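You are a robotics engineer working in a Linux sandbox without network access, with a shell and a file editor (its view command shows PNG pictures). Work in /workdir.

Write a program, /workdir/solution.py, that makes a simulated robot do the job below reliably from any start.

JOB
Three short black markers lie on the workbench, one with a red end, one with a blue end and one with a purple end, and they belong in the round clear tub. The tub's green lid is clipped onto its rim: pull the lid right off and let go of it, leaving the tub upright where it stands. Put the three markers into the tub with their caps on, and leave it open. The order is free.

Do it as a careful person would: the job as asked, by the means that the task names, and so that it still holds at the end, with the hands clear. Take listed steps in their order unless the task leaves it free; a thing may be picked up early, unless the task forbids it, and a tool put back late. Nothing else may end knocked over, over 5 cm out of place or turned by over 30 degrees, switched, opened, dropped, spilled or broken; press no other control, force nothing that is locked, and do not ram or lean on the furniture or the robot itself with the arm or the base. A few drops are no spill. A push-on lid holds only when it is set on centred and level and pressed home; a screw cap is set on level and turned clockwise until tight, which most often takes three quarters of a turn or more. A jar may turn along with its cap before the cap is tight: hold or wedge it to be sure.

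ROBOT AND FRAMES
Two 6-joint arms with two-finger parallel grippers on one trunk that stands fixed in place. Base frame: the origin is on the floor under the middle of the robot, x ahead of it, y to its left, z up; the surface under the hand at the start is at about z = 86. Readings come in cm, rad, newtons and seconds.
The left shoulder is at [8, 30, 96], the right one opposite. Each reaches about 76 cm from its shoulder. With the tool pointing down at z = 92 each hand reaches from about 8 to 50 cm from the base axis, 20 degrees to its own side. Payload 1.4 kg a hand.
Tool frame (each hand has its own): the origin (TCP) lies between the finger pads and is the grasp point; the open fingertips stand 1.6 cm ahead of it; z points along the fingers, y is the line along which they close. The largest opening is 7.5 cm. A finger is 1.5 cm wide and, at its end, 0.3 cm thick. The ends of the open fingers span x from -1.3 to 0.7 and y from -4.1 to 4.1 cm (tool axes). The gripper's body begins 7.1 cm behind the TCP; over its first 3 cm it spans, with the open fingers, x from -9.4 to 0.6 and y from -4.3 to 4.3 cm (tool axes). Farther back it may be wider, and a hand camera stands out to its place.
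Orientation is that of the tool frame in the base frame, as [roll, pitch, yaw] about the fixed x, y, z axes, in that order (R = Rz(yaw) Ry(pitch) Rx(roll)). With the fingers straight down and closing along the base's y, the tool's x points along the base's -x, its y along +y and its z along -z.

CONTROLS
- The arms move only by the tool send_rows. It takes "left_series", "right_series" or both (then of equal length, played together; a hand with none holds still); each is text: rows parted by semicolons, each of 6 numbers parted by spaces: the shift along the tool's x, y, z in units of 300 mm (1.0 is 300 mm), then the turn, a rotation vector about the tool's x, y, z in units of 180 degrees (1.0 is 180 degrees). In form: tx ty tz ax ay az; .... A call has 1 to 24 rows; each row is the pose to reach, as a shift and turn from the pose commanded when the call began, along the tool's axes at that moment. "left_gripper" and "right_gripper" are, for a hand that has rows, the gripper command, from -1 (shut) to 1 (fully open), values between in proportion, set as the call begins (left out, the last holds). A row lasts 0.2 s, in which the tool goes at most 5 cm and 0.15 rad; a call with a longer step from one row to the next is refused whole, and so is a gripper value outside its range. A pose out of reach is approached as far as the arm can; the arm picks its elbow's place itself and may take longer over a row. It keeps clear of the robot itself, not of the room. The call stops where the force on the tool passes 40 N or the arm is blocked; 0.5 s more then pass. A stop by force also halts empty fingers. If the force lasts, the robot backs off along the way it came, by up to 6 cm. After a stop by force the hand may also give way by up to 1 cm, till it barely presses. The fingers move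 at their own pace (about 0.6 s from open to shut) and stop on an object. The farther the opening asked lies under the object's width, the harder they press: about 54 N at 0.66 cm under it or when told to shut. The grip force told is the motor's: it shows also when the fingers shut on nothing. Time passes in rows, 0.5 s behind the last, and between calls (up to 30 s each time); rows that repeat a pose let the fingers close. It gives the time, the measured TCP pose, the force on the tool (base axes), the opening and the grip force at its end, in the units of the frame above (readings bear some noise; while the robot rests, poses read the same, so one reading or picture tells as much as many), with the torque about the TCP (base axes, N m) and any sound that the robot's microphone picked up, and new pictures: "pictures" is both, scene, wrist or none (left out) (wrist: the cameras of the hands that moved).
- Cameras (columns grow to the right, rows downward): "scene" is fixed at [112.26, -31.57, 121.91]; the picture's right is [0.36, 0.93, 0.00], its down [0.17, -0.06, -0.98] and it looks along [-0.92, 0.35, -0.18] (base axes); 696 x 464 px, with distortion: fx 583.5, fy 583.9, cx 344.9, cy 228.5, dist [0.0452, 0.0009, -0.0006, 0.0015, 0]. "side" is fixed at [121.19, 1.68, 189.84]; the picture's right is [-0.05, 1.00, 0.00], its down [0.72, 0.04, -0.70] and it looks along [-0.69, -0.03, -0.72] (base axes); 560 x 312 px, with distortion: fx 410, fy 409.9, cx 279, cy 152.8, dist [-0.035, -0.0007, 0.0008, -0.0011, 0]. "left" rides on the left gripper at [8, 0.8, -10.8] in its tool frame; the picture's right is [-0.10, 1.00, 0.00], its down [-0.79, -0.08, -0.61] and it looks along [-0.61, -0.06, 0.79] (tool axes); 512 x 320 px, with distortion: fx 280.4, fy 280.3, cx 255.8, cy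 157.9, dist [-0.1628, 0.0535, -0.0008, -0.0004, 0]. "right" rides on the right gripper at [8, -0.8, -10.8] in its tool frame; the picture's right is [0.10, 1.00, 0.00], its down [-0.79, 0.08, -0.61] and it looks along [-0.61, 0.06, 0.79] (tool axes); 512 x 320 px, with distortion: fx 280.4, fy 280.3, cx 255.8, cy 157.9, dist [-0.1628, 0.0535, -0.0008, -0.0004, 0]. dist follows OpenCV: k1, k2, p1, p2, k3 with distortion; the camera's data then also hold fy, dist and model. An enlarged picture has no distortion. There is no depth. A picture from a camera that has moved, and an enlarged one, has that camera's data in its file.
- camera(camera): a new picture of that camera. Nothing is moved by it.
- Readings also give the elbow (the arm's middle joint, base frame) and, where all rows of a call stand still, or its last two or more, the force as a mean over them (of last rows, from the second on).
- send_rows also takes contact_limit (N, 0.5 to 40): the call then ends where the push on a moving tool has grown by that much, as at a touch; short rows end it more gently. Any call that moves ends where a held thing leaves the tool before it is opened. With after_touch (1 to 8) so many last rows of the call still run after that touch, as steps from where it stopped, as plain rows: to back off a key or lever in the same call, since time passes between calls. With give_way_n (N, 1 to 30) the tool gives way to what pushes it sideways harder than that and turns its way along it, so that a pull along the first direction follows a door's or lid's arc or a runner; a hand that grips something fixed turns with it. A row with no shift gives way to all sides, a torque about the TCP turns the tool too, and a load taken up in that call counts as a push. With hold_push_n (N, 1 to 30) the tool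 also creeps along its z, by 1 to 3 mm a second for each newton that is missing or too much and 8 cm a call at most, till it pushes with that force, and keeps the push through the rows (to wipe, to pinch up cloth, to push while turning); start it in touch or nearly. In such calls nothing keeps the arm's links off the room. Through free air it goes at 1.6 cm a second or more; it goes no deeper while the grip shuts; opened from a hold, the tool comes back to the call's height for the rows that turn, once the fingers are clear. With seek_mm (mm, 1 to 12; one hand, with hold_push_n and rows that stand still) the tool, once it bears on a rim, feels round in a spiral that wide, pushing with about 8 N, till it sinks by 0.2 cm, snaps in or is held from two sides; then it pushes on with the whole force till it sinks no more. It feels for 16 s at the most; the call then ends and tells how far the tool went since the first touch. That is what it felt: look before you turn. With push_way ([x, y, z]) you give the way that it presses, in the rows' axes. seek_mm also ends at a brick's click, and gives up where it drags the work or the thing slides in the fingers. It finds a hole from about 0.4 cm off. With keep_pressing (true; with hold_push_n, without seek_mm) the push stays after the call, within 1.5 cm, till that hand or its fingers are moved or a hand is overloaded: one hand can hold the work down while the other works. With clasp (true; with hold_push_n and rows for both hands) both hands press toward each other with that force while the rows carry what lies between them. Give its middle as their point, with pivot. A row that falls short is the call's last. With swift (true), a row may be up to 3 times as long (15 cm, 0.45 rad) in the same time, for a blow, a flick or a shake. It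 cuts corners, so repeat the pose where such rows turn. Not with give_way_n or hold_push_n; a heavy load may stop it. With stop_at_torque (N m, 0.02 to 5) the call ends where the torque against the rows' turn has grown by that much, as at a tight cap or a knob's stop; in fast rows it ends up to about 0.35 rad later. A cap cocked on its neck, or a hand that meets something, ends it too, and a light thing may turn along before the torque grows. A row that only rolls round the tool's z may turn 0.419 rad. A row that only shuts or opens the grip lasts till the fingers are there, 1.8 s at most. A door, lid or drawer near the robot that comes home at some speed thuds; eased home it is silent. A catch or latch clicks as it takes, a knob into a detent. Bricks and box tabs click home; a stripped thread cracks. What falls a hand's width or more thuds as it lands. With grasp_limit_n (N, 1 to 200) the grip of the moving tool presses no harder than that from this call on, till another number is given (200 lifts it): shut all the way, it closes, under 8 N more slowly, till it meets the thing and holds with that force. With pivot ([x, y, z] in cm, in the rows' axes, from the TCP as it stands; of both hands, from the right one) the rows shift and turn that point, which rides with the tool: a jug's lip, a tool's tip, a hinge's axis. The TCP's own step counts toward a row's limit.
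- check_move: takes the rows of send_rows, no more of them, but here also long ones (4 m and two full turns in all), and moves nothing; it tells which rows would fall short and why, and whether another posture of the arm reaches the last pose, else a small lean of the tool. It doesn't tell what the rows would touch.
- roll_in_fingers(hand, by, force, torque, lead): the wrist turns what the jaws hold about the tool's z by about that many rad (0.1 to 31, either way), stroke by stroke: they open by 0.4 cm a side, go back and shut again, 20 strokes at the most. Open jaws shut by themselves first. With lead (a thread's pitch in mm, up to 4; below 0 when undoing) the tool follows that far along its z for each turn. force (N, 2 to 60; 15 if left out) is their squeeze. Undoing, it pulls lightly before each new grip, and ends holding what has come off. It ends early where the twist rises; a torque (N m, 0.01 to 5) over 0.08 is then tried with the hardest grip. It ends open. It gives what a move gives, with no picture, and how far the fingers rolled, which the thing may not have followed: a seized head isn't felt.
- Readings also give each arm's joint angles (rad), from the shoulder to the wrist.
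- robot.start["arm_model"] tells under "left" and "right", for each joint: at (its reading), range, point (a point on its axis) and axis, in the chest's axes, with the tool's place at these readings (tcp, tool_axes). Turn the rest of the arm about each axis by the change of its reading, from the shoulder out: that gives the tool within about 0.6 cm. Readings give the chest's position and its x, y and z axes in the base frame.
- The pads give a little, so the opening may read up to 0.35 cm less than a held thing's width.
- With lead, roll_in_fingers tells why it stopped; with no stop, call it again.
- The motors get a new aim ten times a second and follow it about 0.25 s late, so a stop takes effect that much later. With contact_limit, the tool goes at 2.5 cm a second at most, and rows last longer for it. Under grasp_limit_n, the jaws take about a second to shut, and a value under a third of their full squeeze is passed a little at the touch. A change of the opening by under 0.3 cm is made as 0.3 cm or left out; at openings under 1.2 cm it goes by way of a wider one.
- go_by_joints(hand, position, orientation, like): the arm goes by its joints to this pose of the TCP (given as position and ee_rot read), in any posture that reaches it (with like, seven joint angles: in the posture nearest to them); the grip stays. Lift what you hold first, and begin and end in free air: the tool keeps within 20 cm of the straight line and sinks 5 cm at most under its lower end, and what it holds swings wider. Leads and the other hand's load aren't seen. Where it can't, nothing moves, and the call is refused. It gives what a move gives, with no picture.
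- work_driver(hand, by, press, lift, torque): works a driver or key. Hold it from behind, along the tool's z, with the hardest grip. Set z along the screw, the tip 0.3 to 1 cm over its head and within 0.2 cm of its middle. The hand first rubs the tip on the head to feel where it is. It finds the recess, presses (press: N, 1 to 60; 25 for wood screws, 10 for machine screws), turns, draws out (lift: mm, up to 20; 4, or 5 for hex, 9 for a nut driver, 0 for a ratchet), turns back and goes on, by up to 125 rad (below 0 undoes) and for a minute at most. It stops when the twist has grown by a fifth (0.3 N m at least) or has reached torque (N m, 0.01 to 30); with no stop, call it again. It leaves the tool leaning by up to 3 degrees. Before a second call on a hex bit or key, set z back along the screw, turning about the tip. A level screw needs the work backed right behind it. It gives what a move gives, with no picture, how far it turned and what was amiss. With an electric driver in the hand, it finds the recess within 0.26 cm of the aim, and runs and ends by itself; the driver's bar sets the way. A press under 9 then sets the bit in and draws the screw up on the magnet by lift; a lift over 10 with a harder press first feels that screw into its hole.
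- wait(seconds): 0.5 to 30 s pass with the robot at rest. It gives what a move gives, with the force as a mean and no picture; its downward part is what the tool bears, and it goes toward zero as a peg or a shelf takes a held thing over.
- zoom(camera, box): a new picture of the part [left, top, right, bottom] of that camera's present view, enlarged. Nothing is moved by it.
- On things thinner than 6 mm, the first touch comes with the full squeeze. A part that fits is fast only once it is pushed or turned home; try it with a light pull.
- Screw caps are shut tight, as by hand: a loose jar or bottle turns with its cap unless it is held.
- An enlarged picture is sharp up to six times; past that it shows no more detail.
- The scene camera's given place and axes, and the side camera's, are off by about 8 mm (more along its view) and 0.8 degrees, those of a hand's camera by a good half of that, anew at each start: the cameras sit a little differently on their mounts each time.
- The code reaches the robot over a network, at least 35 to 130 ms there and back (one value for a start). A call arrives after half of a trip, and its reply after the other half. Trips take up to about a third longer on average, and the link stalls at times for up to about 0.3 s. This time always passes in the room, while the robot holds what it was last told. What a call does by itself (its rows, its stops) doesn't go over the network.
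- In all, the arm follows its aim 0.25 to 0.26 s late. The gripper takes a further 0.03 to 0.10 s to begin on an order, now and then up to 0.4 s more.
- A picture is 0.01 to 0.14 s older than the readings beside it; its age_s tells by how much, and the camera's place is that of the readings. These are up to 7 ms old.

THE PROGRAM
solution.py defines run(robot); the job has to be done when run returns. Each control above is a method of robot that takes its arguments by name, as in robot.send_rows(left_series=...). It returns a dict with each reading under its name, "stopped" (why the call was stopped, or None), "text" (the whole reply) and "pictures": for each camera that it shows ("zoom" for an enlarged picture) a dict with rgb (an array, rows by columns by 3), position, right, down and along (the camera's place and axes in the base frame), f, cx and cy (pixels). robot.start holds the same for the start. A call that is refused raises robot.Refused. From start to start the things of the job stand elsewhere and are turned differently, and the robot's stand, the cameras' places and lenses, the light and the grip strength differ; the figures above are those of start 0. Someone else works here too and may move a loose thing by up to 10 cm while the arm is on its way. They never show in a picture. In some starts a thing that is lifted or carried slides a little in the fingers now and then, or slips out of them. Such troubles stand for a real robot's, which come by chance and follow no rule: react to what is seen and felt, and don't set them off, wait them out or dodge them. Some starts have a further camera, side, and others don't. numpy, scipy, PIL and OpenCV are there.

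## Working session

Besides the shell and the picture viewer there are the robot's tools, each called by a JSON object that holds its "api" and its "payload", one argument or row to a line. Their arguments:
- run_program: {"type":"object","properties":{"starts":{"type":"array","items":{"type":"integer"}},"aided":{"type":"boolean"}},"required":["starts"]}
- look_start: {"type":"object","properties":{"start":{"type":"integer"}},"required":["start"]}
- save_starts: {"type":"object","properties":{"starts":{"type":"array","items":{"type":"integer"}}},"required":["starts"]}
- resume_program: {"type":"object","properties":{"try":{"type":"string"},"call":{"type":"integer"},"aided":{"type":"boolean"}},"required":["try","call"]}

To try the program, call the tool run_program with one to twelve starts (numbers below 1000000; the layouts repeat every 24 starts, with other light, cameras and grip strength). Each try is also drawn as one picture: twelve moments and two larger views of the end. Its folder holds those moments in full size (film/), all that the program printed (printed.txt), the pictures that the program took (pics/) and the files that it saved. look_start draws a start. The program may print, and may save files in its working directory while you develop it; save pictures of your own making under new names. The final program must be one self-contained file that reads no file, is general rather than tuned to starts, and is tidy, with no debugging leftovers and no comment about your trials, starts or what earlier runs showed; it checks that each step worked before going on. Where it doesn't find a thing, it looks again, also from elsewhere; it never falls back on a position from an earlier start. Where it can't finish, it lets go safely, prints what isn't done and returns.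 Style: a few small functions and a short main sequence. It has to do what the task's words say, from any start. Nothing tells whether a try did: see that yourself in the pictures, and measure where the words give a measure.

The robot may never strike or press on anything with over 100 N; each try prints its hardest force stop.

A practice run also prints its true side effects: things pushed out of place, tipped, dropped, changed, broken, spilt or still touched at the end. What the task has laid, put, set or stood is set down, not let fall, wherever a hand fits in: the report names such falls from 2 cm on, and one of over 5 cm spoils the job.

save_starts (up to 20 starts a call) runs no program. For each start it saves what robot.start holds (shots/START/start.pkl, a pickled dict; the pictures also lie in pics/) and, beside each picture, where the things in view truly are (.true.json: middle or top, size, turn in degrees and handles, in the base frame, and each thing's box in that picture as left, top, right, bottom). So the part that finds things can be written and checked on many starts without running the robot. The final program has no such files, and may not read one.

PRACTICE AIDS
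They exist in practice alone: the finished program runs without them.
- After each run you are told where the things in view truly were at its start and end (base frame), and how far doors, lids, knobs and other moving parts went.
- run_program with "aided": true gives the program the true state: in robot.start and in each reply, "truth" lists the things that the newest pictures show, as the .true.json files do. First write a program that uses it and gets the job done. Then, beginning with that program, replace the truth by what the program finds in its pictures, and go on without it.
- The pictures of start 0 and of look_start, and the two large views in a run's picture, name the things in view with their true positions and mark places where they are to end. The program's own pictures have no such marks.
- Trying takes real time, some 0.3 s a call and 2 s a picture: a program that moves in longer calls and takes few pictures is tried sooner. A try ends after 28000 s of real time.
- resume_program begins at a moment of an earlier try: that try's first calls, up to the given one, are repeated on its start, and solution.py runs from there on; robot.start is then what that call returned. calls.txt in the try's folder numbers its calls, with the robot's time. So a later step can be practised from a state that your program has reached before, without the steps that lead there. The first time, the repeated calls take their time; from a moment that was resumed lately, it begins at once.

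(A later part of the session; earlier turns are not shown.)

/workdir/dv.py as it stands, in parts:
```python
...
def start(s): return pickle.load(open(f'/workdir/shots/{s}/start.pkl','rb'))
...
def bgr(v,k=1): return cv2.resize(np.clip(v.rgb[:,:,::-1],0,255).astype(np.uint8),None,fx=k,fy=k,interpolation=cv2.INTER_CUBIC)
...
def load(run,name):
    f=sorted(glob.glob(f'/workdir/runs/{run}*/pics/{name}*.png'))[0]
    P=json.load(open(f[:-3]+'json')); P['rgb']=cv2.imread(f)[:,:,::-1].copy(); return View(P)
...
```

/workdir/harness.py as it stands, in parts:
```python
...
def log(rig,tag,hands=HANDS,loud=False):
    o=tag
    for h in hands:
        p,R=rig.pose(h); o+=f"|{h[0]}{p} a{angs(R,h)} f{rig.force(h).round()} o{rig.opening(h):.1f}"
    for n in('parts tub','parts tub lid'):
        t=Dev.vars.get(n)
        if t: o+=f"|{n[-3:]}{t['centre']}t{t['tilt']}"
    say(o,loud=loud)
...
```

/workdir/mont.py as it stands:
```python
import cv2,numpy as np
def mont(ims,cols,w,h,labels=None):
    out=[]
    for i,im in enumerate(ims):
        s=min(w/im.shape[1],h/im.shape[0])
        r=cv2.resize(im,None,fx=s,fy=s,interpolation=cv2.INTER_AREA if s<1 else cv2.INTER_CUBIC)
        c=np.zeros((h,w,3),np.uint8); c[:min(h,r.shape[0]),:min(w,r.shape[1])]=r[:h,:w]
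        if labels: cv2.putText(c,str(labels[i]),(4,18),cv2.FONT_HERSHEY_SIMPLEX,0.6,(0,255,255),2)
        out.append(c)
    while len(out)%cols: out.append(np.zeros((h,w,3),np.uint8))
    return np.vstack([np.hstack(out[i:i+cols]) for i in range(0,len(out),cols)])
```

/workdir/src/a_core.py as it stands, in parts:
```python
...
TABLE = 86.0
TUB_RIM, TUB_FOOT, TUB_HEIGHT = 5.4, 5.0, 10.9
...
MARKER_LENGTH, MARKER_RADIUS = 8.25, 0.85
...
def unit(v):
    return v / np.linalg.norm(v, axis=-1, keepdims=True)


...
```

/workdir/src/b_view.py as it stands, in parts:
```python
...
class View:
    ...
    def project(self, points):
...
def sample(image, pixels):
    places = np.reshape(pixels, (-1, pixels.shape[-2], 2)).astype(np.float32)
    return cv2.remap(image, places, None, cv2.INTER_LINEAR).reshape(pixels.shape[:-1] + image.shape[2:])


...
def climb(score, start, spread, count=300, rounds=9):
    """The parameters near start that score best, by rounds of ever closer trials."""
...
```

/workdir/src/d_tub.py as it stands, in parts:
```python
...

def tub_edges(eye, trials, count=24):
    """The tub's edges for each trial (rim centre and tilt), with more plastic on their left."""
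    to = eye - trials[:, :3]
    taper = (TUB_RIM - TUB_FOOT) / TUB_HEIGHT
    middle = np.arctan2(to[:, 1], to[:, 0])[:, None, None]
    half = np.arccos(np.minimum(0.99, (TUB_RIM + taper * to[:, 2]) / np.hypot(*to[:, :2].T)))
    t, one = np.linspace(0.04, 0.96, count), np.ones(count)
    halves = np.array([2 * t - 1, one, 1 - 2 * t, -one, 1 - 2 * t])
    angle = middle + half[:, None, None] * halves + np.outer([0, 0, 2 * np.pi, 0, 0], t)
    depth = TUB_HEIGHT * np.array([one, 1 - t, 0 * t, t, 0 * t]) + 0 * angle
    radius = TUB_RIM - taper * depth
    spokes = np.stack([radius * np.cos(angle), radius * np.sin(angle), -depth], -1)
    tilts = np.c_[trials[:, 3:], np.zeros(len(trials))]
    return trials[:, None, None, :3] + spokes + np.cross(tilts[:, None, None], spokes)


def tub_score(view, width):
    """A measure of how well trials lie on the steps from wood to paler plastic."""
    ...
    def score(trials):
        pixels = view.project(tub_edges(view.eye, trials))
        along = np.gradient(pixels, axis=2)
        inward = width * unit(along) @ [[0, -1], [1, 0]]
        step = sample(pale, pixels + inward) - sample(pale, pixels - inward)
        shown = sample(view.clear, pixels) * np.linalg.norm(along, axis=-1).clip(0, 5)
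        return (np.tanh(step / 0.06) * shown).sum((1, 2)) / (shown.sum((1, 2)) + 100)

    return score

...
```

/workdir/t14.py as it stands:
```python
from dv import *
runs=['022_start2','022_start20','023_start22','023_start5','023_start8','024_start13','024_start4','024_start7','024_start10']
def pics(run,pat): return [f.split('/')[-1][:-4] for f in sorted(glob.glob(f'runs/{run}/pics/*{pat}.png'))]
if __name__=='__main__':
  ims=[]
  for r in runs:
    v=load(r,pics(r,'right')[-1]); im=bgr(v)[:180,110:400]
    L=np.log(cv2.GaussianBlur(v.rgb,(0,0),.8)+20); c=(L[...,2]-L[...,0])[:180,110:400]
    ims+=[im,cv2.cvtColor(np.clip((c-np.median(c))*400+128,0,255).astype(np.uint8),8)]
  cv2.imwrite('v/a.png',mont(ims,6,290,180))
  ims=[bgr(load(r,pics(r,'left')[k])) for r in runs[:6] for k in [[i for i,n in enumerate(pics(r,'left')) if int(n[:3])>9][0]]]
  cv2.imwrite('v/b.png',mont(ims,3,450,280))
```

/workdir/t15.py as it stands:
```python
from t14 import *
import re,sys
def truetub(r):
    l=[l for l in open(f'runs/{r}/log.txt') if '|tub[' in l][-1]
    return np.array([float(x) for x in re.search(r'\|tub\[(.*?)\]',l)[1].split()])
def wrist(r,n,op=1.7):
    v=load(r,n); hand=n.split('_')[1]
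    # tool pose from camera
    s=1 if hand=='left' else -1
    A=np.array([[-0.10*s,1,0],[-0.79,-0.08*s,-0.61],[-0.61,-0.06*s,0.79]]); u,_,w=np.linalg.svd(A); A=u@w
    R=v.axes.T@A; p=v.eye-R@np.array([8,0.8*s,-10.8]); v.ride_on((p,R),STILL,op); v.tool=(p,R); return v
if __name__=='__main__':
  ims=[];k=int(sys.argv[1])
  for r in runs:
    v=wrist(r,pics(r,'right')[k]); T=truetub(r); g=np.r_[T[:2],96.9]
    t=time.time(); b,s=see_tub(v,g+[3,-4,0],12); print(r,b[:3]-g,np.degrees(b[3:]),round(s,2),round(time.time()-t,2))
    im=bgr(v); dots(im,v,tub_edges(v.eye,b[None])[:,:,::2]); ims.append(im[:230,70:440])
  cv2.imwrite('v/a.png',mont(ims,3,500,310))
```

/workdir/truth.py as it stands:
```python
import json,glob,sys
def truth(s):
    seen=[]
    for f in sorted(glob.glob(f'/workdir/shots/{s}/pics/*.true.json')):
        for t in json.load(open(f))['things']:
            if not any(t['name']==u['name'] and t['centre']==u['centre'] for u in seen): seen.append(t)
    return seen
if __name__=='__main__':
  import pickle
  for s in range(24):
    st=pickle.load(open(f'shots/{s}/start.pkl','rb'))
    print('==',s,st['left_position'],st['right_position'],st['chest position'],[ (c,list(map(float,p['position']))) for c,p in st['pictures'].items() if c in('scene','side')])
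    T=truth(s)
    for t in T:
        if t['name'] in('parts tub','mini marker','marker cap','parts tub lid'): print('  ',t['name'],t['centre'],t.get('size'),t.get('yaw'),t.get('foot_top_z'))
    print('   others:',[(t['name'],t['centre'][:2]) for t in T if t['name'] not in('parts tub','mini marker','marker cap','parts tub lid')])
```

```bash
cd /workdir && python - <<'E'
s=open('src/d_tub.py').read()
s=s.replace('''        shown = sample(view.clear, pixels) * np.linalg.norm(along, axis=-1).clip(0, 5)
        return (np.tanh(step / 0.06) * shown).sum((1, 2)) / (shown.sum((1, 2)) + 100)
''','''        shown = sample(view.clear, pixels) * np.linalg.norm(along, axis=-1).clip(0, 5)
        likely = np.tanh(2 * step / EDGE_STEPS) / (1 + (0.4 * step / EDGE_STEPS) ** 4)
        return (likely * shown).sum((1, 2)) / (shown.sum((1, 2)) + 100)
''')
s=s.replace('''def tub_edges''','''EDGE_STEPS = np.array([[0.15], [0.15], [0.18], [0.15], [0.08]])  # foot, side, far rim, side, near rim


def tub_edges''',1)
open('src/d_tub.py','w').write(s)
E
python t15.py -1; python t15.py -2; python t15.py -3
```

```text
022_start2 [ 1.    0.46 -0.59] [1.43 3.13] 0.53 0.23
022_start20 [ 0.79  0.49 -0.03] [ 3.39 -1.6 ] 0.47 0.2
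023_start22 [-0.18  0.32  0.07] [-2.12  0.04] 0.56 0.2
023_start5 [ 1.14  0.99 -1.02] [-2.53  1.22] 0.44 0.21
023_start8 [0.2  0.71 1.15] [ 2.27 -5.12] 0.58 0.2
024_start13 [ 0.16 -0.27 -0.5 ] [-2.93  0.49] 0.52 0.2
024_start4 [-0.68  0.08  0.72] [-1.86 -4.21] 0.55 0.21
024_start7 [-0.11 -0.04  1.52] [ 2.69 -3.3 ] 0.51 0.21
024_start10 [0.66 0.18 0.29] [ 0.36 -3.84] 0.57 0.2
022_start2 [0.79 0.72 0.34] [ 2.98 -1.68] 0.58 0.21
022_start20 [0.7  0.54 0.06] [ 1.68 -0.23] 0.46 0.21
023_start22 [0.15 0.27 0.05] [-2.03 -1.36] 0.54 0.2
023_start5 [ 1.46  0.68 -1.1 ] [-2.02  2.54] 0.46 0.21
023_start8 [ 1.91  1.43 -0.74] [-0.98  2.86] 0.44 0.22
024_start13 [ 0.21 -0.47 -0.65] [-3.91 -0.42] 0.55 0.21
024_start4 [-0.17 -0.16  0.33] [-3.07 -3.86] 0.54 0.21
024_start7 [-0.67  0.21  1.8 ] [ 0.61 -5.16] 0.56 0.21
024_start10 [1.07 0.26 0.11] [ 0.62 -4.  ] 0.57 0.2
022_start2 [1.26 0.99 0.27] [ 3.04 -1.81] 0.59 0.21
022_start20 [ 0.77  0.64 -0.2 ] [ 3.34 -1.  ] 0.45 0.21
023_start22 [ 0.49  0.26 -0.11] [-0.86 -2.44] 0.53 0.2
023_start5 [ 1.73  0.66 -0.61] [ 0.37 -0.92] 0.53 0.21
023_start8 [1.98 1.31 1.68] [2.61 4.33] 0.48 0.21
024_start13 [ 0.46 -0.65 -1.13] [-2.33 -2.36] 0.56 0.21
024_start4 [0.6  0.06 0.16] [-1.76 -3.53] 0.57 0.21
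024_start7 [ 1.19 -0.08  2.14] [3.83 3.62] 0.53 0.2
024_start10 [1.27 0.3  0.39] [ 1.47 -3.56] 0.56 0.21
```

View /workdir/v/a.png

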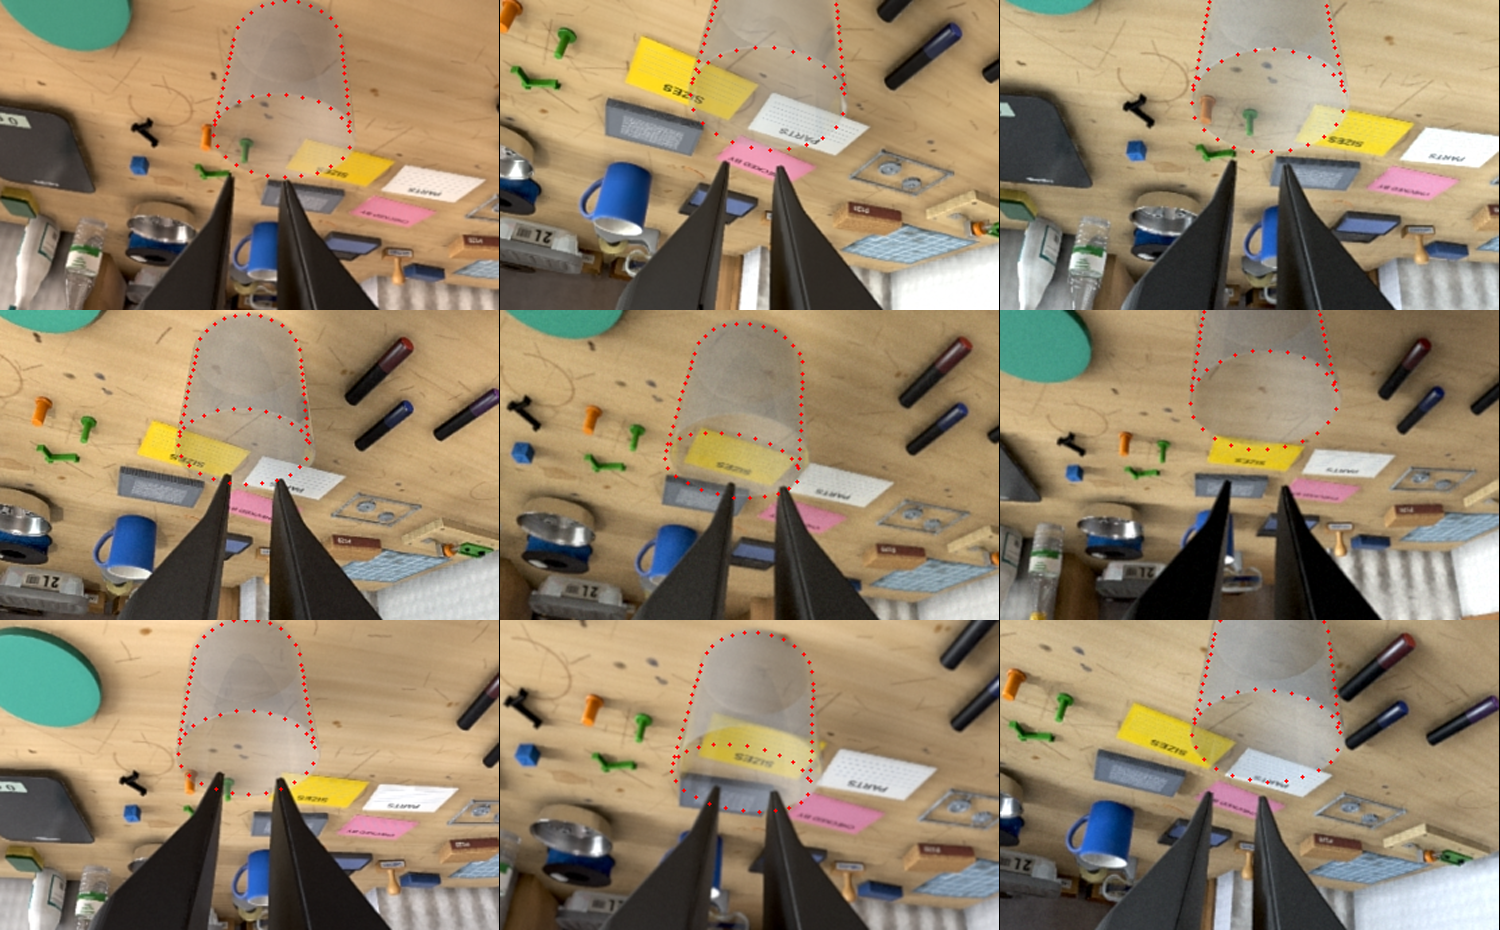

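```bash
cd /workdir && cat > t16.py <<'E'
from t15 import *
for r in ['023_start8','024_start7','023_start5']:
  for k in (-3,-2,-1):
    v=wrist(r,pics(r,'right')[k]); T=truetub(r); g=np.r_[T[:2],96.9]
    f=tub_score(v,2); rng=np.random.default_rng(1); res=[]
    for i in range(12):
        b=climb(f,np.r_[g+rng.normal(0,[.8,.6,1]),rng.normal(0,.04,2)],[.4,.4,.5,.03,.03],150,10); res.append((f(b[None])[0],b))
    res.sort(key=lambda x:-x[0]); print(r,k,*[f"{s:.2f}{(b[:3]-g).round(1)}{np.degrees(b[3:]).round()}" for s,b in res[:12:3]])
E
python t16.py
```

```text
023_start8 -3 0.50[0.2 1.2 2.3][ 2. -5.] 0.46[ 2.4  2.1 -0.2][-1.  1.] 0.13[-2.7 -1.1  0.4][-4.  1.] 0.12[-0.4 -0.2 -0.7][0. 7.]
023_start8 -2 0.51[-0.1  0.8  2.4][ 3. -9.] 0.51[-0.   0.9  2.3][ 2. -8.] 0.14[-1.6 -0.7 -0.6][-7.  3.] 0.13[-0.5 -0.3 -1.8][ 1. -1.]
023_start8 -1 0.58[0.2 0.7 1.2][ 2. -5.] 0.58[0.3 0.7 0.9][ 2. -4.] 0.58[0.3 0.7 0.9][ 2. -4.] 0.57[0.4 0.7 0.9][ 2. -4.]
024_start7 -3 0.56[-0.8  0.2  2.6][ 1. -8.] 0.56[-0.8  0.2  2.6][ 1. -8.] 0.54[-0.   0.2  1.9][ 2. -6.] 0.48[1.1 0.5 0.6][ 0. -4.]
024_start7 -2 0.57[-0.7  0.2  1.9][ 1. -6.] 0.57[-0.7  0.2  1.9][ 1. -6.] 0.57[-0.7  0.2  1.9][ 1. -6.] 0.57[-0.7  0.2  1.8][ 0. -5.]
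024_start7 -1 0.54[-0.6  0.   1.7][ 2. -5.] 0.54[-0.6  0.   1.7][ 2. -5.] 0.51[-0.2  0.   1.4][ 2. -5.] 0.49[-0.   0.   1.1][ 1. -4.]
023_start5 -3 0.53[ 1.4  0.5 -0.2][ 1. -2.] 0.53[ 1.4  0.5 -0.2][ 1. -2.] 0.53[ 1.4  0.4 -0.2][ 1. -1.] 0.52[0.8 0.5 0.4][-1. -2.]
023_start5 -2 0.47[0.4 0.3 0.5][ 0. -3.] 0.47[0.4 0.3 0.5][ 0. -3.] 0.46[0.4 0.3 0.7][ 2. -5.] 0.44[0.2 0.2 1.2][ 2. -9.]
023_start5 -1 0.49[-0.1  0.3  0.9][ 3. -6.] 0.49[-0.1  0.3  1. ][ 3. -6.] 0.47[0.3 0.4 0.3][ 1. -3.] 0.43[ 1.   0.8 -1. ][-2.  2.]
```

```bash
cd /workdir && python - <<'P'
from dv import *
st=start(0); print(st['arm_model']['right']['range'])
import collections
names=collections.Counter()
for s in range(24):
    for n in {t['name'] for t in truth(s)}: names[n]+=1
print(dict(names))
print([t for t in truth(0) if 'marker' in t['name']][:2])
ims=[bgr(load('027_start7',f'{k}_right')) for k in (107,109,113,117,127,132,140,150,160)]
cv2.imwrite('v/a.png',mont(ims,3,512,320))
P
```

```text
[[-2.58309, 3.01942], [-1.53589, 2.05949], [0.0, 0.0], [0.03491, 3.05433], [-1.53589, 1.53589], [0.03491, 3.10669], [-2.05949, 2.05949]]
{'index card': 18, 'parts tub': 24, 'printed peg': 22, 'mini marker': 24, 'parts tub lid': 24, 'model wheel': 21, 'model gear': 22, 'thick printed peg': 24, 'model kit runner': 24, 'marker cap': 24, 'bent steel tab': 10, 'printed hook': 19, 'printed roller': 14, 'slotted bracket': 5, 'printed test cube': 2, 'small socket screw': 1, 'bench scale tare button': 1, 'big socket screw': 1}
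[{'name': 'mini marker', 'centre': [47.3, 0.0, 86.9], 'size': [1.7, 1.7, 7.5], 'yaw': -90.0, 'tilt': 90, 'foot_top_z': [86.0, 87.8]}, {'name': 'mini marker', 'centre': [53.3, 6.0, 86.9], 'size': [1.7, 1.7, 7.5], 'yaw': -90.0, 'tilt': 90, 'foot_top_z': [86.0, 87.8], 'box': [28, 267, 75, 308]}]
```

View /workdir/v/a.png

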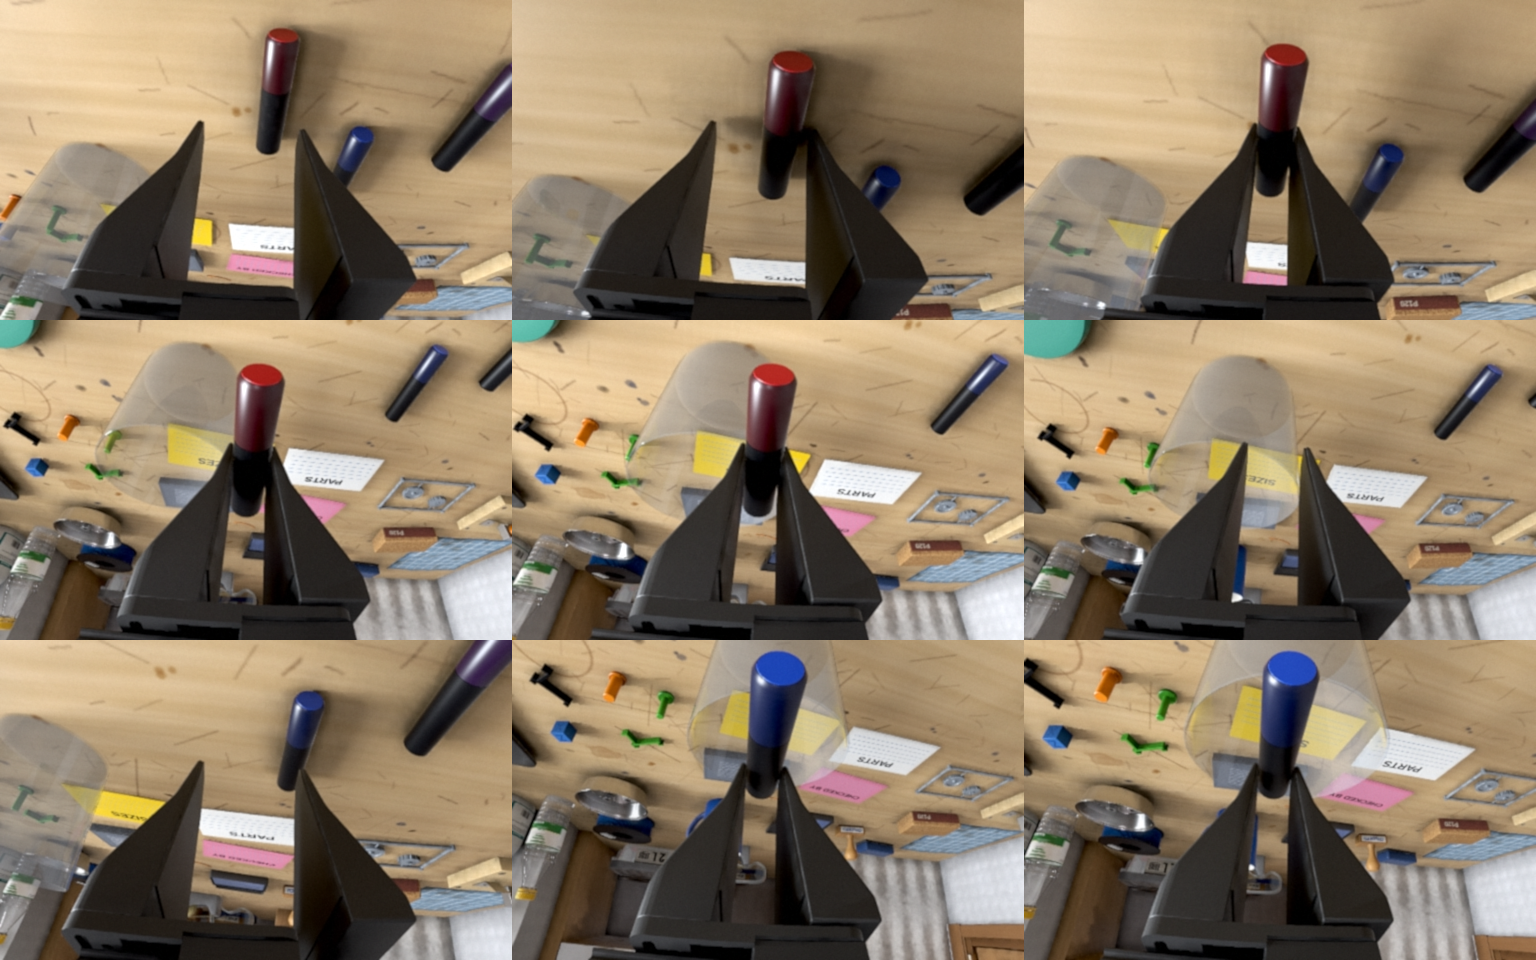

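```bash
cd /workdir && cat > src/e_marker.py <<'E'
# ---------------------------------------------------------------- seeing the markers

Marker = namedtuple("Marker", "centre axis colour")  # the axis points to the cap
CELL = 0.25
BENCH = np.mgrid[20:80:CELL, -62:42:CELL].transpose(1, 2, 0)


def from_above(view, height):
    """The picture laid on a level over the bench, and which cells of it are seen."""
    pixels = view.project(np.dstack([BENCH, np.full(BENCH.shape[:2], height)]))
    return sample(view.rgb, pixels), sample(view.clear, pixels) > 0.9


def dark_bars(view):
    """Middles and headings of dark patches that are about the size of a marker."""
    colours, seen = from_above(view, TABLE + MARKER_RADIUS)
    light = np.where(seen, colours[..., 1], np.median(colours[seen][:, 1])).astype(np.uint8)
    dark = np.clip(1 - light / (cv2.medianBlur(light, 45) + np.float32(10)), 0, 0.7)
    x, y = np.mgrid[-6:6.1:CELL, -6:6.1:CELL]
    headings, answers = np.arange(0, 180, 10), []
    for c, s, _ in map(ahead, headings):
        along, aside = np.abs(c * x + s * y), np.abs(c * y - s * x)
        core = (along < 3.7) & (aside < 0.6)
        around = (along < 6) & (aside < 2.3) & ((along > 5) | (aside > 1.3))
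        answers.append(cv2.filter2D(dark, -1, core / core.sum() - around / around.sum()))
    best = np.max(answers, 0)
    peaks = (best > 0.25) & (best == cv2.dilate(best, np.ones((9, 9))))
    for cell in sorted(zip(*np.nonzero(peaks)), key=lambda cell: -best[cell])[:12]:
        yield BENCH[cell], headings[np.argmax([answer[cell] for answer in answers])]


def marker_score(view, width):
    """A measure of how well trials (centres and axes) lie on a dark marker's outline."""
    light = np.log(cv2.GaussianBlur(view.rgb[..., 1], (0, 0), 0.5 * width) + 25)
    t, one = np.linspace(-1, 1, 14), np.ones(14)
    along = np.r_[0.9 * t, one, 0.9 * t, -one][:, None] * (MARKER_LENGTH / 2 - 0.05)
    aside = np.r_[one, np.sin(1.2 * t), -one, np.sin(1.2 * t)][:, None]
    radius = MARKER_RADIUS - 0.05 + 0.05 * np.sign(along - 0.8) - 0.08 * (np.abs(aside) < 1)

    def score(centres, axes):
        centres, axes = centres[:, None], axes[:, None]
        side = unit(np.cross(axes, view.eye - centres))
        spine = centres + along * axes
        hidden_face = np.sign(((spine - view.eye) * axes).sum(-1, keepdims=True) * along)
        bulge = hidden_face * np.sqrt(1 - aside ** 2) * np.cross(side, axes)
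        pixels = view.project(spine + radius * (aside * side + bulge))
        inward = width * unit(view.project(centres + along.clip(-3, 3) * axes) - pixels)
        step = sample(light, pixels - inward) - sample(light, pixels + inward)
        shown = sample(view.clear, pixels - inward)
        return (np.tanh(step / 0.7) * shown).sum(1) / (shown.sum(1) + 8)

    return score


def fit_marker(view, placing, start, spread):
    """The centre and axis that fit best, of those that placing gives, and how well."""
    best = np.array(start, float)
    size = view.f * MARKER_RADIUS / np.linalg.norm(placing(best[None])[0] - view.eye)
    for width, scale in ((0.8 * size, 1), (1 + 0.1 * size, 0.4)):
        score = marker_score(view, width)
        best = climb(lambda trials: score(*placing(trials)), best, scale * np.array(spread), 150, 7)
    centres, axes = placing(best[None])
    return centres[0], axes[0], score(centres, axes)[0]


def with_cap(view, centre, axis):
    """The marker that lies so, if one end is black and the other has one of the three colours."""
    aside = np.outer([-0.4, 0, 0.4], unit(np.cross(axis, view.eye - centre)))
    ends = []
    for sign in (1, -1):
        points = centre + sign * np.linspace(1.8, 3.6, 8)[:, None, None] * axis + aside
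        ends.append(np.median(np.log(sample(view.rgb, view.project(points)) + 20), (0, 1)))
    tints = [end[[0, 2]] - end[1] for end in ends]
    sign = np.sign(tints[0].max() - tints[1].max())
    return Marker(centre, sign * axis, sign * (tints[0] - tints[1]))


def lying(trials):
    return trials[:, :3], np.c_[np.cos(trials[:, 3]), np.sin(trials[:, 3]), np.zeros(len(trials))]


def see_markers(view):
    """The markers that lie on the bench in this view."""
    found = []
    for place, heading in dark_bars(view):
        start = np.r_[place, TABLE + MARKER_RADIUS, np.radians(heading)]
        centre, axis, fit = fit_marker(view, lying, start, [0.7, 0.7, 0.7, 0.1])
        found.append((with_cap(view, centre, axis), fit))
    return found
E
sed -i 's/^import re$/import re\nfrom collections import namedtuple/' src/a_core.py
cat > t17.py <<'E'
from t15 import *
def draw(im,v,m,col=(0,255,0)):
    a,b=v.project(np.array([m.centre+4.1*m.axis,m.centre-4.1*m.axis])).astype(int)
    cv2.line(im,tuple(a),tuple(b),col,1); cv2.circle(im,tuple(a),3,col,1)
if __name__=='__main__':
  ims=[]
  for r in runs:
    for k in [n for n in pics(r,'left') if int(n[:3])>9][:1]+pics(r,'right')[-3:-2]:
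        v=wrist(r,k,7.5 if 'left' in k else 1.7); t=time.time(); F=see_markers(v); im=bgr(v)
        print(r,k,f'{time.time()-t:.1f}s',*[f"{m.centre.round(1)}f{f:.2f}c{m.colour}" for m,f in F])
        for m,f in F: draw(im,v,m,(0,255,0) if f>.45 else (0,0,255))
        ims.append(im[:220])
  cv2.imwrite('v/a.png',mont(ims[:12],3,512,220))
E
python t17.py | sed 's/  */ /g;s/\[ /[/g'
```

```text
022_start2 019_left 0.5s [41.3 -0.1 84.1]f0.67c[0.23 0.06] [48. 5.8 83.8]f0.63c[-0.13 0.35] [41.7 13.5 85. ]f0.60c[0.06 0.28] [27.5 3.7 85.5]f0.53c[0. 0.] [27.2 2.2 85.9]f0.53c[0. 0.] [65.2 -41.8 85.7]f0.52c[0.02 -0.04] [26.9 -5.2 83.2]f0.56c[0. 0.] [26.4 -7. 84. ]f0.55c[0. 0.] [31.2 16.3 78.2]f0.55c[0. 0.] [58.8 -47.6 86.3]f0.32c[0. 0.] [60.8 -44.3 86.1]f0.32c[0.13 -0.34] [78.9 -61.9 84.9]f0.28c[0.24 -0.02]
022_start2 094_right 0.5s [82.4 -5.3 82.1]f0.43c[0. 0.03] [42.7 1.3 88.5]f0.67c[0.11 0.06] [54.2 13.5 84.4]f0.48c[-0.06 0.23] [69. -36.8 82.8]f0.33c[0.01 -0.03] [63.9 -49.7 85.9]f0.28c[0.09 -0.29] [74.7 -63.2 84.3]f0.36c[0.01 -0.01] [58.6 -54.8 89.4]f0.37c[0.06 -0.24] [66. -54.2 84.3]f0.32c[0.08 -0.25] [61.9 -55.9 90.6]f0.30c[0.02 0.03] [78.9 -37.8 85.1]f0.20c[-0.66 0.68] [68.6 1. 84.2]f0.21c[0.01 -0.05]
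022_start20 012_left 0.5s [59.7 1.1 85.5]f0.64c[-0.14 0.39] [53. 8.5 86.2]f0.60c[0.17 0.32] [73.2 -52.8 86.4]f0.26c[0.16 -0.21] [71.1 -53.7 85.9]f0.35c[0.05 -0.01] [74.7 -50.5 86. ]f0.44c[0.02 -0.02] [75.6 -42. 85.2]f0.57c[0.04 -0.04] [73.6 -57.1 84.2]f0.36c[0.02 -0.03] [41.1 -30. 86.1]f0.45c[0. 0.] [38.7 35.8 90.3]f0.20c[0.01 -0.01] [39.4 36.8 89.4]f0.20c[0.01 -0.02] [40.8 38.2 87.6]f0.19c[0.01 -0.02] [40.6 23.6 82.9]f0.23c[0.09 -0.16]
022_start20 084_right 0.4s [58.8 2. 87.4]f0.68c[-0.11 0.24] [85. -45.3 84.1]f0.25c[-0.63 0.59] [53.3 9.7 87.3]f0.71c[0.06 0.16] [86.6 -34.6 82.7]f0.20c[0.52 0.71] [80.9 -16.7 86.3]f0.26c[-0. 0.] [56.7 0.2 85.7]f0.37c[0. -0.1] [82.5 -20.7 85. ]f0.32c[-0.01 0.02] [80.6 41.7 84.7]f0.27c[0.01 -0. ]
023_start22 012_left 0.5s [54.1 4.3 86.3]f0.65c[-0.07 0.31] [47.9 11.6 86.2]f0.61c[0.12 0.2 ] [36.7 -20.1 85.6]f0.21c[0. -0.01] [36.7 -24.7 87.7]f0.45c[0. 0.] [25.4 -11.6 84.3]f0.45c[0. 0.] [32. 21.5 87.6]f0.31c[0.1 -0.27] [70. -54.8 85. ]f0.32c[0.72 0.09] [33.4 -9.3 85.1]f0.23c[0.09 -0.08] [33.8 18. 87.6]f0.31c[0.02 -0.03] [37.6 40.9 84.1]f0.18c[0.01 0.04] [37.4 -8.9 80.9]f0.26c[0.02 0.02]
023_start22 098_right 0.5s [52.5 6.1 86.5]f0.65c[-0.04 0.16] [75.3 -11.4 87. ]f0.35c[-0.02 0.01] [82.1 -13.4 82.9]f0.35c[-0. 0.06] [80.2 26.7 87.3]f0.40c[0.11 0.04] [81.2 -38.1 86.3]f0.19c[-0.7 0.67] [71.4 -38.4 84.1]f0.30c[0.02 -0. ] [47.1 0.7 85.8]f0.62c[-0.04 0. ] [63.6 -49.2 90.3]f0.30c[0.07 -0.13] [70.2 -55.6 85.5]f0.31c[0.06 -0.15] [81.2 -28.2 83.5]f0.21c[0.58 0.55] [72.2 -57.8 90.3]f0.37c[-0. 0.02] [63.2 -54.7 91.1]f0.35c[-0.07 0.2 ]
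023_start5 012_left 0.5s [53.9 -0.1 84.3]f0.67c[0.36 0.03] [60.5 6.2 84.2]f0.61c[-0.17 0.38] [53.8 13.8 84.8]f0.63c[0.19 0.4 ] [77.2 -48.8 83.6]f0.50c[0.07 -0.05] [72.6 -48.3 85.5]f0.30c[0.18 -0.24] [72.2 -48.8 89. ]f0.23c[0.01 0.01] [66.7 -47. 87.4]f0.34c[0. 0.03] [71.3 -49.4 84.9]f0.35c[0.05 -0.08] [36.3 -23.9 85.1]f0.19c[0.01 -0.01] [39.5 20.1 84.9]f0.32c[0. -0.1] [71. -32.8 85.2]f0.48c[0.51 -0.1 ] [34.9 -0.3 90.9]f0.26c[0.01 -0.03]
023_start5 108_right 0.4s [58.2 5.9 87.4]f0.76c[-0.15 0.26] [52.2 12.8 87.1]f0.76c[0.18 0.29] [52.3 -0.2 87.4]f0.73c[0.17 0.07] [84.6 -39.2 82.6]f0.38c[0. -0.11] [78.7 -38.9 84.3]f0.31c[0.03 -0.01] [80.1 -39.4 82. ]f0.32c[0.06 -0.22] [77.6 -30.3 83.2]f0.20c[0.45 -1.31] [41.8 12.6 83.2]f0.19c[0.16 -0.25]
023_start8 013_left 0.5s [53.2 4.7 86.7]f0.68c[-0.13 0.42] [46.8 11.8 87. ]f0.65c[0.17 0.32] [47.7 -4.3 85.1]f0.57c[0.35 0.02] [69.4 -48. 88.1]f0.50c[0.07 -0.23] [65.7 -33.5 85.3]f0.35c[-0.04 0. ] [69.5 -48.1 88. ]f0.50c[0.07 -0.23] [76.1 -57.6 87.6]f0.17c[0. 0.02] [75.7 -57.1 87.8]f0.17c[0. 0.02] [34. -23.4 86.3]f0.44c[0. 0.] [76.4 -57.3 85.1]f0.25c[0.22 -0.48] [70.6 -56.1 85.9]f0.34c[0.12 -0.24] [30.3 22.5 86.7]f0.34c[0.28 -0.47]
023_start8 101_right 0.3s [47. 0.9 88.3]f0.67c[0.16 0.04] [52.5 7. 88.8]f0.69c[-0.08 0.25] [75.2 -36.9 84.9]f0.29c[0.02 -0.01] [46.3 13.8 88.4]f0.68c[0.07 0.2 ] [82.9 -49.2 82.7]f0.42c[0.04 0.01] [76. -27.9 82. ]f0.21c[0.35 -1.13]
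024_start13 012_left 0.5s [57.5 -1.1 85.7]f0.65c[-0.13 0.41] [51.8 6.5 85.6]f0.63c[0.18 0.35] [75.3 -57.4 85.3]f0.51c[0.03 -0.05] [68.7 -54. 89.3]f0.24c[0. 0.] [33.1 34.3 83.7]f0.24c[0.01 -0. ] [51.2 -6.2 82.1]f0.60c[0.05 0.05] [56. -41.6 83.4]f0.37c[0.2 0.06] [72.4 -42. 84.5]f0.31c[0.35 -0.77] [38.9 -8.3 82.7]f0.32c[0.02 0.12] [33.9 -10. 84.8]f0.30c[0.14 -0.16] [69.5 -41. 85.8]f0.40c[0.43 -0.69] [40.5 -28.5 87.8]f0.46c[0. 0.]
024_start13 085_right 0.5s [57.5 0.8 83. ]f0.70c[-0.04 0.28] [50. 6.4 83.8]f0.68c[0.1 0.21] [51.6 -5.6 83.6]f0.69c[0.15 0.01] [82.4 -54.6 84.1]f0.43c[0.05 -0.01] [73.6 -60.9 87.9]f0.41c[0.1 -0.22] [74.8 -44. 84.7]f0.30c[0.01 0.02] [78.2 -58.1 84.4]f0.33c[0.01 -0.11] [77. 14.7 86.2]f0.49c[0.19 -0.01] [86.9 -33.2 83.9]f0.18c[0.62 0.63] [54. -38.1 84.4]f0.20c[0.15 -0.28] [74.8 -35.4 82.8]f0.23c[0.22 -0.76] [83.9 -23.2 85.1]f0.33c[-0.04 0.02]
024_start4 017_left 0.5s [54.2 6.1 85.4]f0.66c[-0.12 0.39] [47.5 13.3 85.8]f0.63c[0.17 0.28] [47.7 -0.2 86. ]f0.67c[0.33 -0. ] [71.9 -47. 87.8]f0.37c[0.17 -0.28] [71.6 -41.6 83.4]f0.34c[0.6 -0.07] [73.3 -51.3 88.1]f0.34c[0.01 0.01] [68.1 -45. 90.9]f0.35c[0.01 0.01] [32. -20.7 87.4]f0.42c[0. 0.] [35.6 13.4 82.9]f0.25c[0.03 -0.11] [33.9 -22.2 85.6]f0.11c[0.17 -0.2 ] [59.5 -40.9 85. ]f0.30c[-0.09 0.01] [37.8 -7.7 79.5]f0.28c[0.01 0.04]
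024_start4 123_right 0.5s [49.9 6.9 87. ]f0.71c[-0.1 0.26] [44.6 -1. 87. ]f0.73c[0.13 0.03] [44.5 12.2 85.7]f0.72c[-0.01 0.02] [80. -37.8 82.8]f0.37c[0.07 -0.03] [78.9 -16.6 88.5]f0.30c[-0.02 0.02] [54. -42. 82.4]f0.19c[0.09 -0.02] [50. 13.2 83.1]f0.31c[-0.07 0.3 ] [74.2 -56.4 87.6]f0.35c[0.11 -0.22] [70.7 -50.8 88.9]f0.31c[0.08 -0.16] [73.7 22.4 89.3]f0.52c[0.23 -0.03] [75.4 -24.9 85. ]f0.68c[0. -0.08] [74.5 -56.6 87.4]f0.35c[0.1 -0.23]
024_start7 012_left 0.5s [48.2 6.9 88. ]f0.61c[0.17 0.28] [54.8 -0.1 88.2]f0.64c[-0.27 0.47] [82.5 -56. 85.1]f0.59c[0.16 -0.01] [52. -9. 84.6]f0.61c[0.4 -0.01] [38.6 -25.3 89.7]f0.44c[0. 0.] [79.5 -61.9 87.4]f0.41c[0.05 0.01] [35.3 -12.8 82.5]f0.26c[0.04 -0.26] [39.4 -25.8 85.8]f0.17c[0.23 -0.3 ] [30.3 20.2 88.5]f0.40c[0.34 -0.66] [35.4 18. 85.8]f0.31c[0. 0.02] [37.8 33.5 80.2]f0.18c[0. -0.] [33.7 26.7 88.2]f0.26c[0.02 -0.04]
024_start7 101_right 0.5s [73.9 -43.9 84.4]f0.31c[0.03 0.01] [54.5 3.7 87.1]f0.40c[-0.02 0.32] [54.7 4. 86.9]f0.41c[-0.06 0.29] [74.6 -53.9 86.2]f0.45c[0.03 -0.04] [47.8 10.3 87. ]f0.61c[0. 0.02] [75.2 -54.3 85.8]f0.44c[0. -0.02] [48.9 -2.7 85.7]f0.56c[-0.02 0.05] [73.9 -35.8 85.1]f0.20c[0.44 -1.19] [88.4 -32.4 81.9]f0.28c[0.14 0.16] [69.8 39.9 88.2]f0.29c[0. -0.] [86.6 -44. 83.4]f0.28c[-0.72 0.71]
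024_start10 013_left 0.5s [48.3 6.8 85.3]f0.64c[-0.03 0.23] [41.8 0.9 85.3]f0.68c[0.38 -0.01] [42. 14.1 86.4]f0.62c[0.19 0.31] [29.4 11.2 82.3]f0.54c[0. 0.] [29.2 9.8 82.6]f0.54c[0. 0.] [29.6 14.3 82.5]f0.54c[0. 0.] [29.6 19.6 83.9]f0.53c[0. 0.] [68.1 -41.5 85.8]f0.45c[0.03 -0.08] [74.4 -60.2 86.5]f0.23c[0. 0.] [60.6 -42.6 85.2]f0.45c[0.01 0.08] [64.1 -28.8 86.6]f0.36c[0.14 0.26] [61.8 -46.1 85. ]f0.22c[0.17 -0.31]
024_start10 101_right 0.5s [79.9 11.2 85.3]f0.44c[-0.02 0. ] [48.2 5.6 87.8]f0.69c[-0.05 0.13] [69.5 -39.5 84.8]f0.42c[0.02 -0.06] [42.4 -0.6 87.8]f0.66c[0.17 -0.03] [41.9 12.1 87.7]f0.68c[0.16 0.23] [84.9 -41. 84. ]f0.33c[-0.65 0.38] [72.3 -31. 81.1]f0.27c[0.37 -1.26] [74.1 -14.7 87.3]f0.35c[0.01 0.02] [74. -10.3 87. ]f0.27c[0. 0.] [78. 29. 88.]f0.49c[0.19 -0.01] [82.7 -26.9 82.7]f0.28c[0.03 0.1 ] [82. -38.5 83.8]f0.27c[-0.78 0.73]
```

View /workdir/v/a.png

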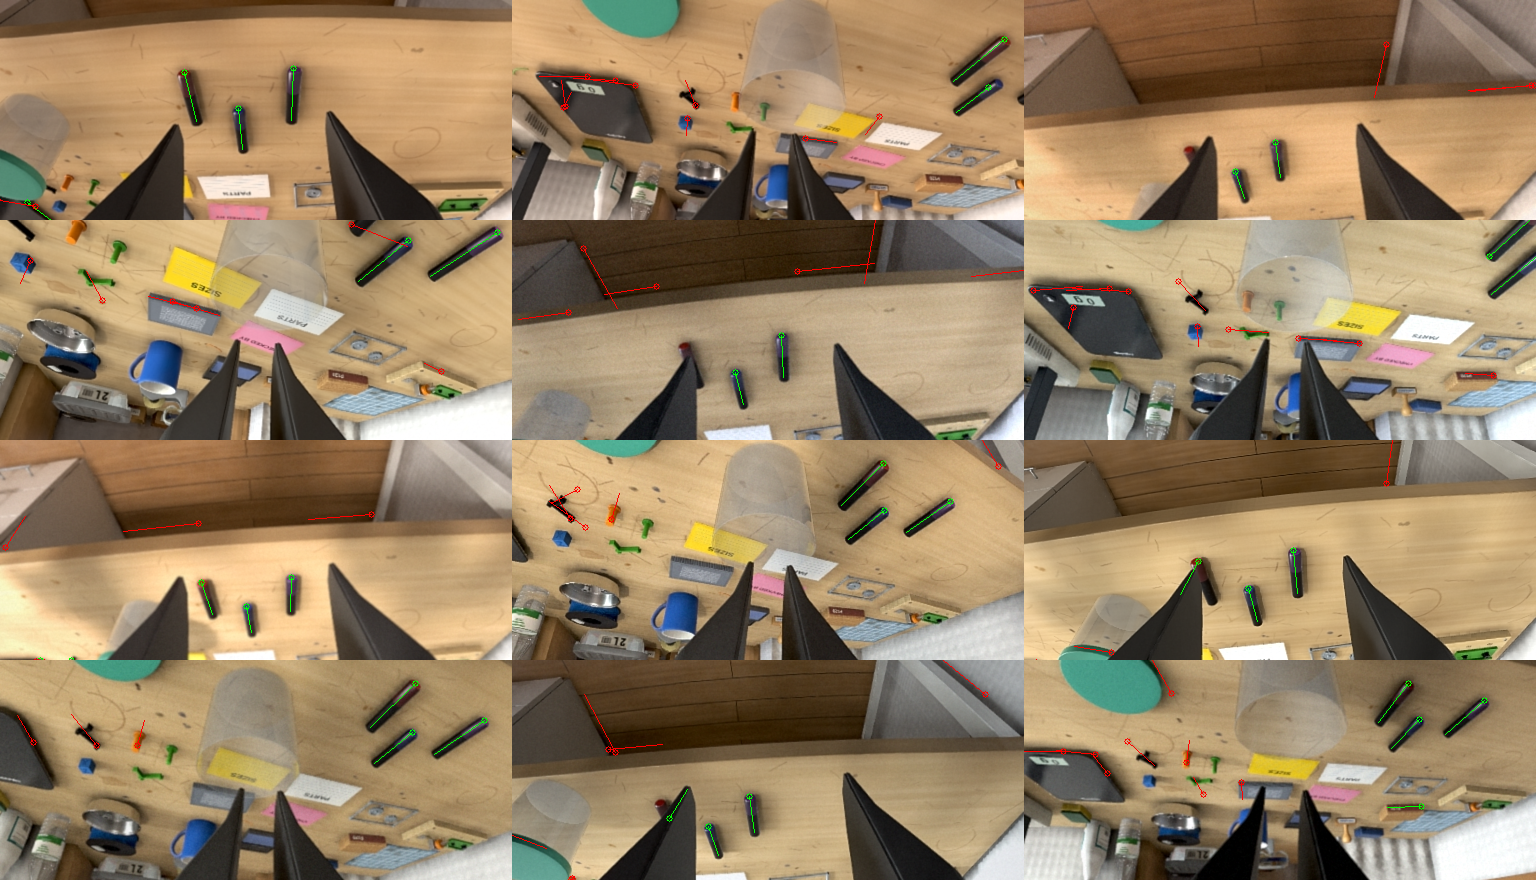

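```bash
cd /workdir && python - <<'E'
s=open('src/e_marker.py').read()
s=s.replace('''Marker = namedtuple("Marker", "centre axis colour")  # the axis points to the cap
CELL = 0.25
BENCH = np.mgrid[20:80:CELL, -62:42:CELL].transpose(1, 2, 0)''','''Marker = namedtuple("Marker", "centre axis")  # the axis points to the cap
CELL = 0.25
BENCH = np.mgrid[20:78:CELL, -60:42:CELL].transpose(1, 2, 0)''')
s=s.replace('''    dark = np.clip(1 - light''','''    dark = seen * np.clip(1 - light''')
i=s.index('def with_cap'); 
s=s[:i]+'''def cap_side(view, centre, axis):
    """1 or -1 for the end that is red, blue or purple while the other is black; else 0."""
    aside = np.outer([-0.4, 0, 0.4], unit(np.cross(axis, view.eye - centre)))
    pixels = view.project(centre + np.linspace(-3.9, 3.9, 24)[:, None, None] * axis + aside)
    colours = sample(view.rgb, pixels)
    tint = np.log(colours[..., [0, 2]].max(-1) + 20) - np.log(colours[..., 1] + 20)
    contrast = np.percentile(tint[-8:], 65) - np.percentile(tint[:8], 65)
    sign = int(np.sign(contrast))
    black = np.median(colours[::sign or 1][2:12].max(-1)) < 0.45 * np.median(view.rgb[:150, :, 0])
    if DEBUG is not None: DEBUG.append((round(abs(contrast),2),round(np.median(colours[::sign or 1][2:12].max(-1))/np.median(view.rgb[:150, :, 0]),2),round(sample(view.clear, pixels).mean(),2)))
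    return sign * (abs(contrast) > 0.09 and black and sample(view.clear, pixels).mean() > 0.9)
DEBUG=None

def lying(trials):
    return trials[:, :3], np.c_[np.cos(trials[:, 3]), np.sin(trials[:, 3]), np.zeros(len(trials))]


def see_markers(view):
    """The markers that lie on the bench in this view."""
    found = []
    for place, heading in dark_bars(view):
        start = np.r_[place, TABLE + MARKER_RADIUS, np.radians(heading)]
        centre, axis, fit = fit_marker(view, lying, start, [0.7, 0.7, 0.7, 0.1])
        sign = fit > 0.5 and abs(centre[2] - start[2]) < 5 and cap_side(view, centre, axis)
        if DEBUG is not None and fit > .5 and abs(centre[2] - start[2]) < 5: DEBUG[-1]+=(round(fit,2),sign,centre)
        if sign and all(np.linalg.norm(centre - other.centre) > 1.3 for other in found):
            found.append(Marker(centre, sign * axis))
    return found


def free_spot(view, wanted, radius, tub):
    """The place nearest to the wanted one that has bare bench, like that by the tub, all round."""
    colours, seen = from_above(view, TABLE)
    tones = np.log(cv2.blur(colours, (5, 5)) + 20)
    tones -= np.median(tones[seen & (np.linalg.norm(BENCH - (wanted + tub)[:2] / 2, axis=2) < 12)], 0)
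    bare = (np.ptp(tones, axis=2) < 0.15) & (np.abs(tones[..., 1]) < 0.35)
    taken = np.where(seen, ~bare, 0.3) + (np.linalg.norm(BENCH - tub[:2], axis=2) < TUB_RIM + 2)
    disc = np.hypot(*np.mgrid[-radius:radius:CELL, -radius:radius:CELL]) < radius
    cost = 100 * cv2.filter2D(taken, -1, disc / disc.sum()) + np.linalg.norm(BENCH - wanted[:2], axis=2)
    if DEBUG is not None: DEBUG.append(taken)
    return np.r_[BENCH[np.unravel_index(cost.argmin(), cost.shape)], TABLE]
'''
open('src/e_marker.py','w').write(s)
E
cat > t18.py <<'E'
from t17 import *
import dv
ims=[]; dv.DEBUG=D=[]; T_=[];F_=[]
for r in runs:
    s=int(r.split('start')[1]); M=[np.array(t['centre'])-[.35,0,0] for t in truth(s) if t['name']=='mini marker']
    for k in [n for n in pics(r,'left') if int(n[:3])>9][:2]+pics(r,'right')[-3:]:
        v=wrist(r,k,7.5 if 'left' in k else 1.7); D.clear(); F=see_markers(v)
        for d in D: (T_ if min(np.linalg.norm((d[-1]-m)[:2]) for m in M)<4 else F_).append(d[:5])
    v=wrist(r,pics(r,'right')[1],7.5); tub=truetub(r); p=free_spot(v,tub+[-3,-18,0],8,tub); print(r,(p-[M[0][0],tub[1],0]).round(1)[:2],end=' ')
    c,seen=from_above(v,TABLE); im=np.clip(c[:,:,::-1],0,255).astype(np.uint8).copy(); im[D[-1]>.5]//=2; im[D[-1]>.5,2]+=100
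    cv2.circle(im,(int((p[1]+60)*4),int((p[0]-20)*4)),32,(0,255,0),1); ims.append(im)
cv2.imwrite('v/a.png',mont(ims,3,408,232))
T_=np.array(T_,float); print('\ntrue',len(T_),'acc',(T_[:,4]!=0).sum(),'sign+',(T_[:,4]>0).sum(),'pct',np.percentile(T_[T_[:,4]!=0,:4],[0,5,50,100],axis=0).T); print(T_[T_[:,4]==0][:,:4].round(2).tolist())
F_=np.array(F_,float); print('false',len(F_),F_[F_[:,2]>.9].round(2).tolist())
E
python t18.py
```

```text
022_start2 [  1.3 -18. ] 022_start20 [  5.1 -18.1] 023_start22 [  2.6 -18.1] 023_start5 [  1.6 -18.1] 023_start8 [  3.8 -17.8] 024_start13 [ -3.2 -16.3] 024_start4 [ -1.4 -17.6] 024_start7 [  7.8 -15. ] 024_start10 [ -0.2 -18. ] 
true 104 acc 86 sign+ 6 pct [[0.1  0.12 0.26 0.46]
 [0.02 0.09 0.16 0.39]
 [0.91 0.99 1.   1.  ]
 [0.52 0.59 0.67 0.76]]
[[0.08, 0.16, 1.0, 0.59], [0.2, 0.15, 0.82, 0.63], [0.02, 0.17, 0.74, 0.61], [0.0, 0.0, 0.0, 0.51], [0.0, 0.0, 0.0, 0.53], [0.0, 0.0, 0.0, 0.53], [0.15, 0.21, 0.83, 0.65], [0.05, 0.0, 0.6, 0.62], [0.03, 0.02, 0.65, 0.7], [0.04, 0.0, 0.46, 0.67], [0.29, 0.16, 0.72, 0.67], [0.08, 0.15, 0.75, 0.72], [0.06, 0.17, 0.7, 0.71], [0.05, 0.0, 0.46, 0.61], [0.06, 0.0, 0.58, 0.56], [0.06, 0.0, 0.54, 0.6], [0.04, 0.0, 0.54, 0.65], [0.25, 0.11, 0.88, 0.58]]
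false 54 [[0.0, 0.19, 1.0, 0.52, 0.0], [0.06, 0.23, 1.0, 0.5, 0.0], [0.06, 0.23, 1.0, 0.5, 0.0], [0.03, 0.45, 0.95, 0.51, 0.0], [0.18, 0.66, 1.0, 0.51, 0.0], [0.01, 0.23, 1.0, 0.53, 0.0], [0.35, 0.17, 0.96, 0.68, -1.0], [0.13, 0.54, 1.0, 0.52, 0.0], [0.15, 0.55, 1.0, 0.51, 0.0]]
```

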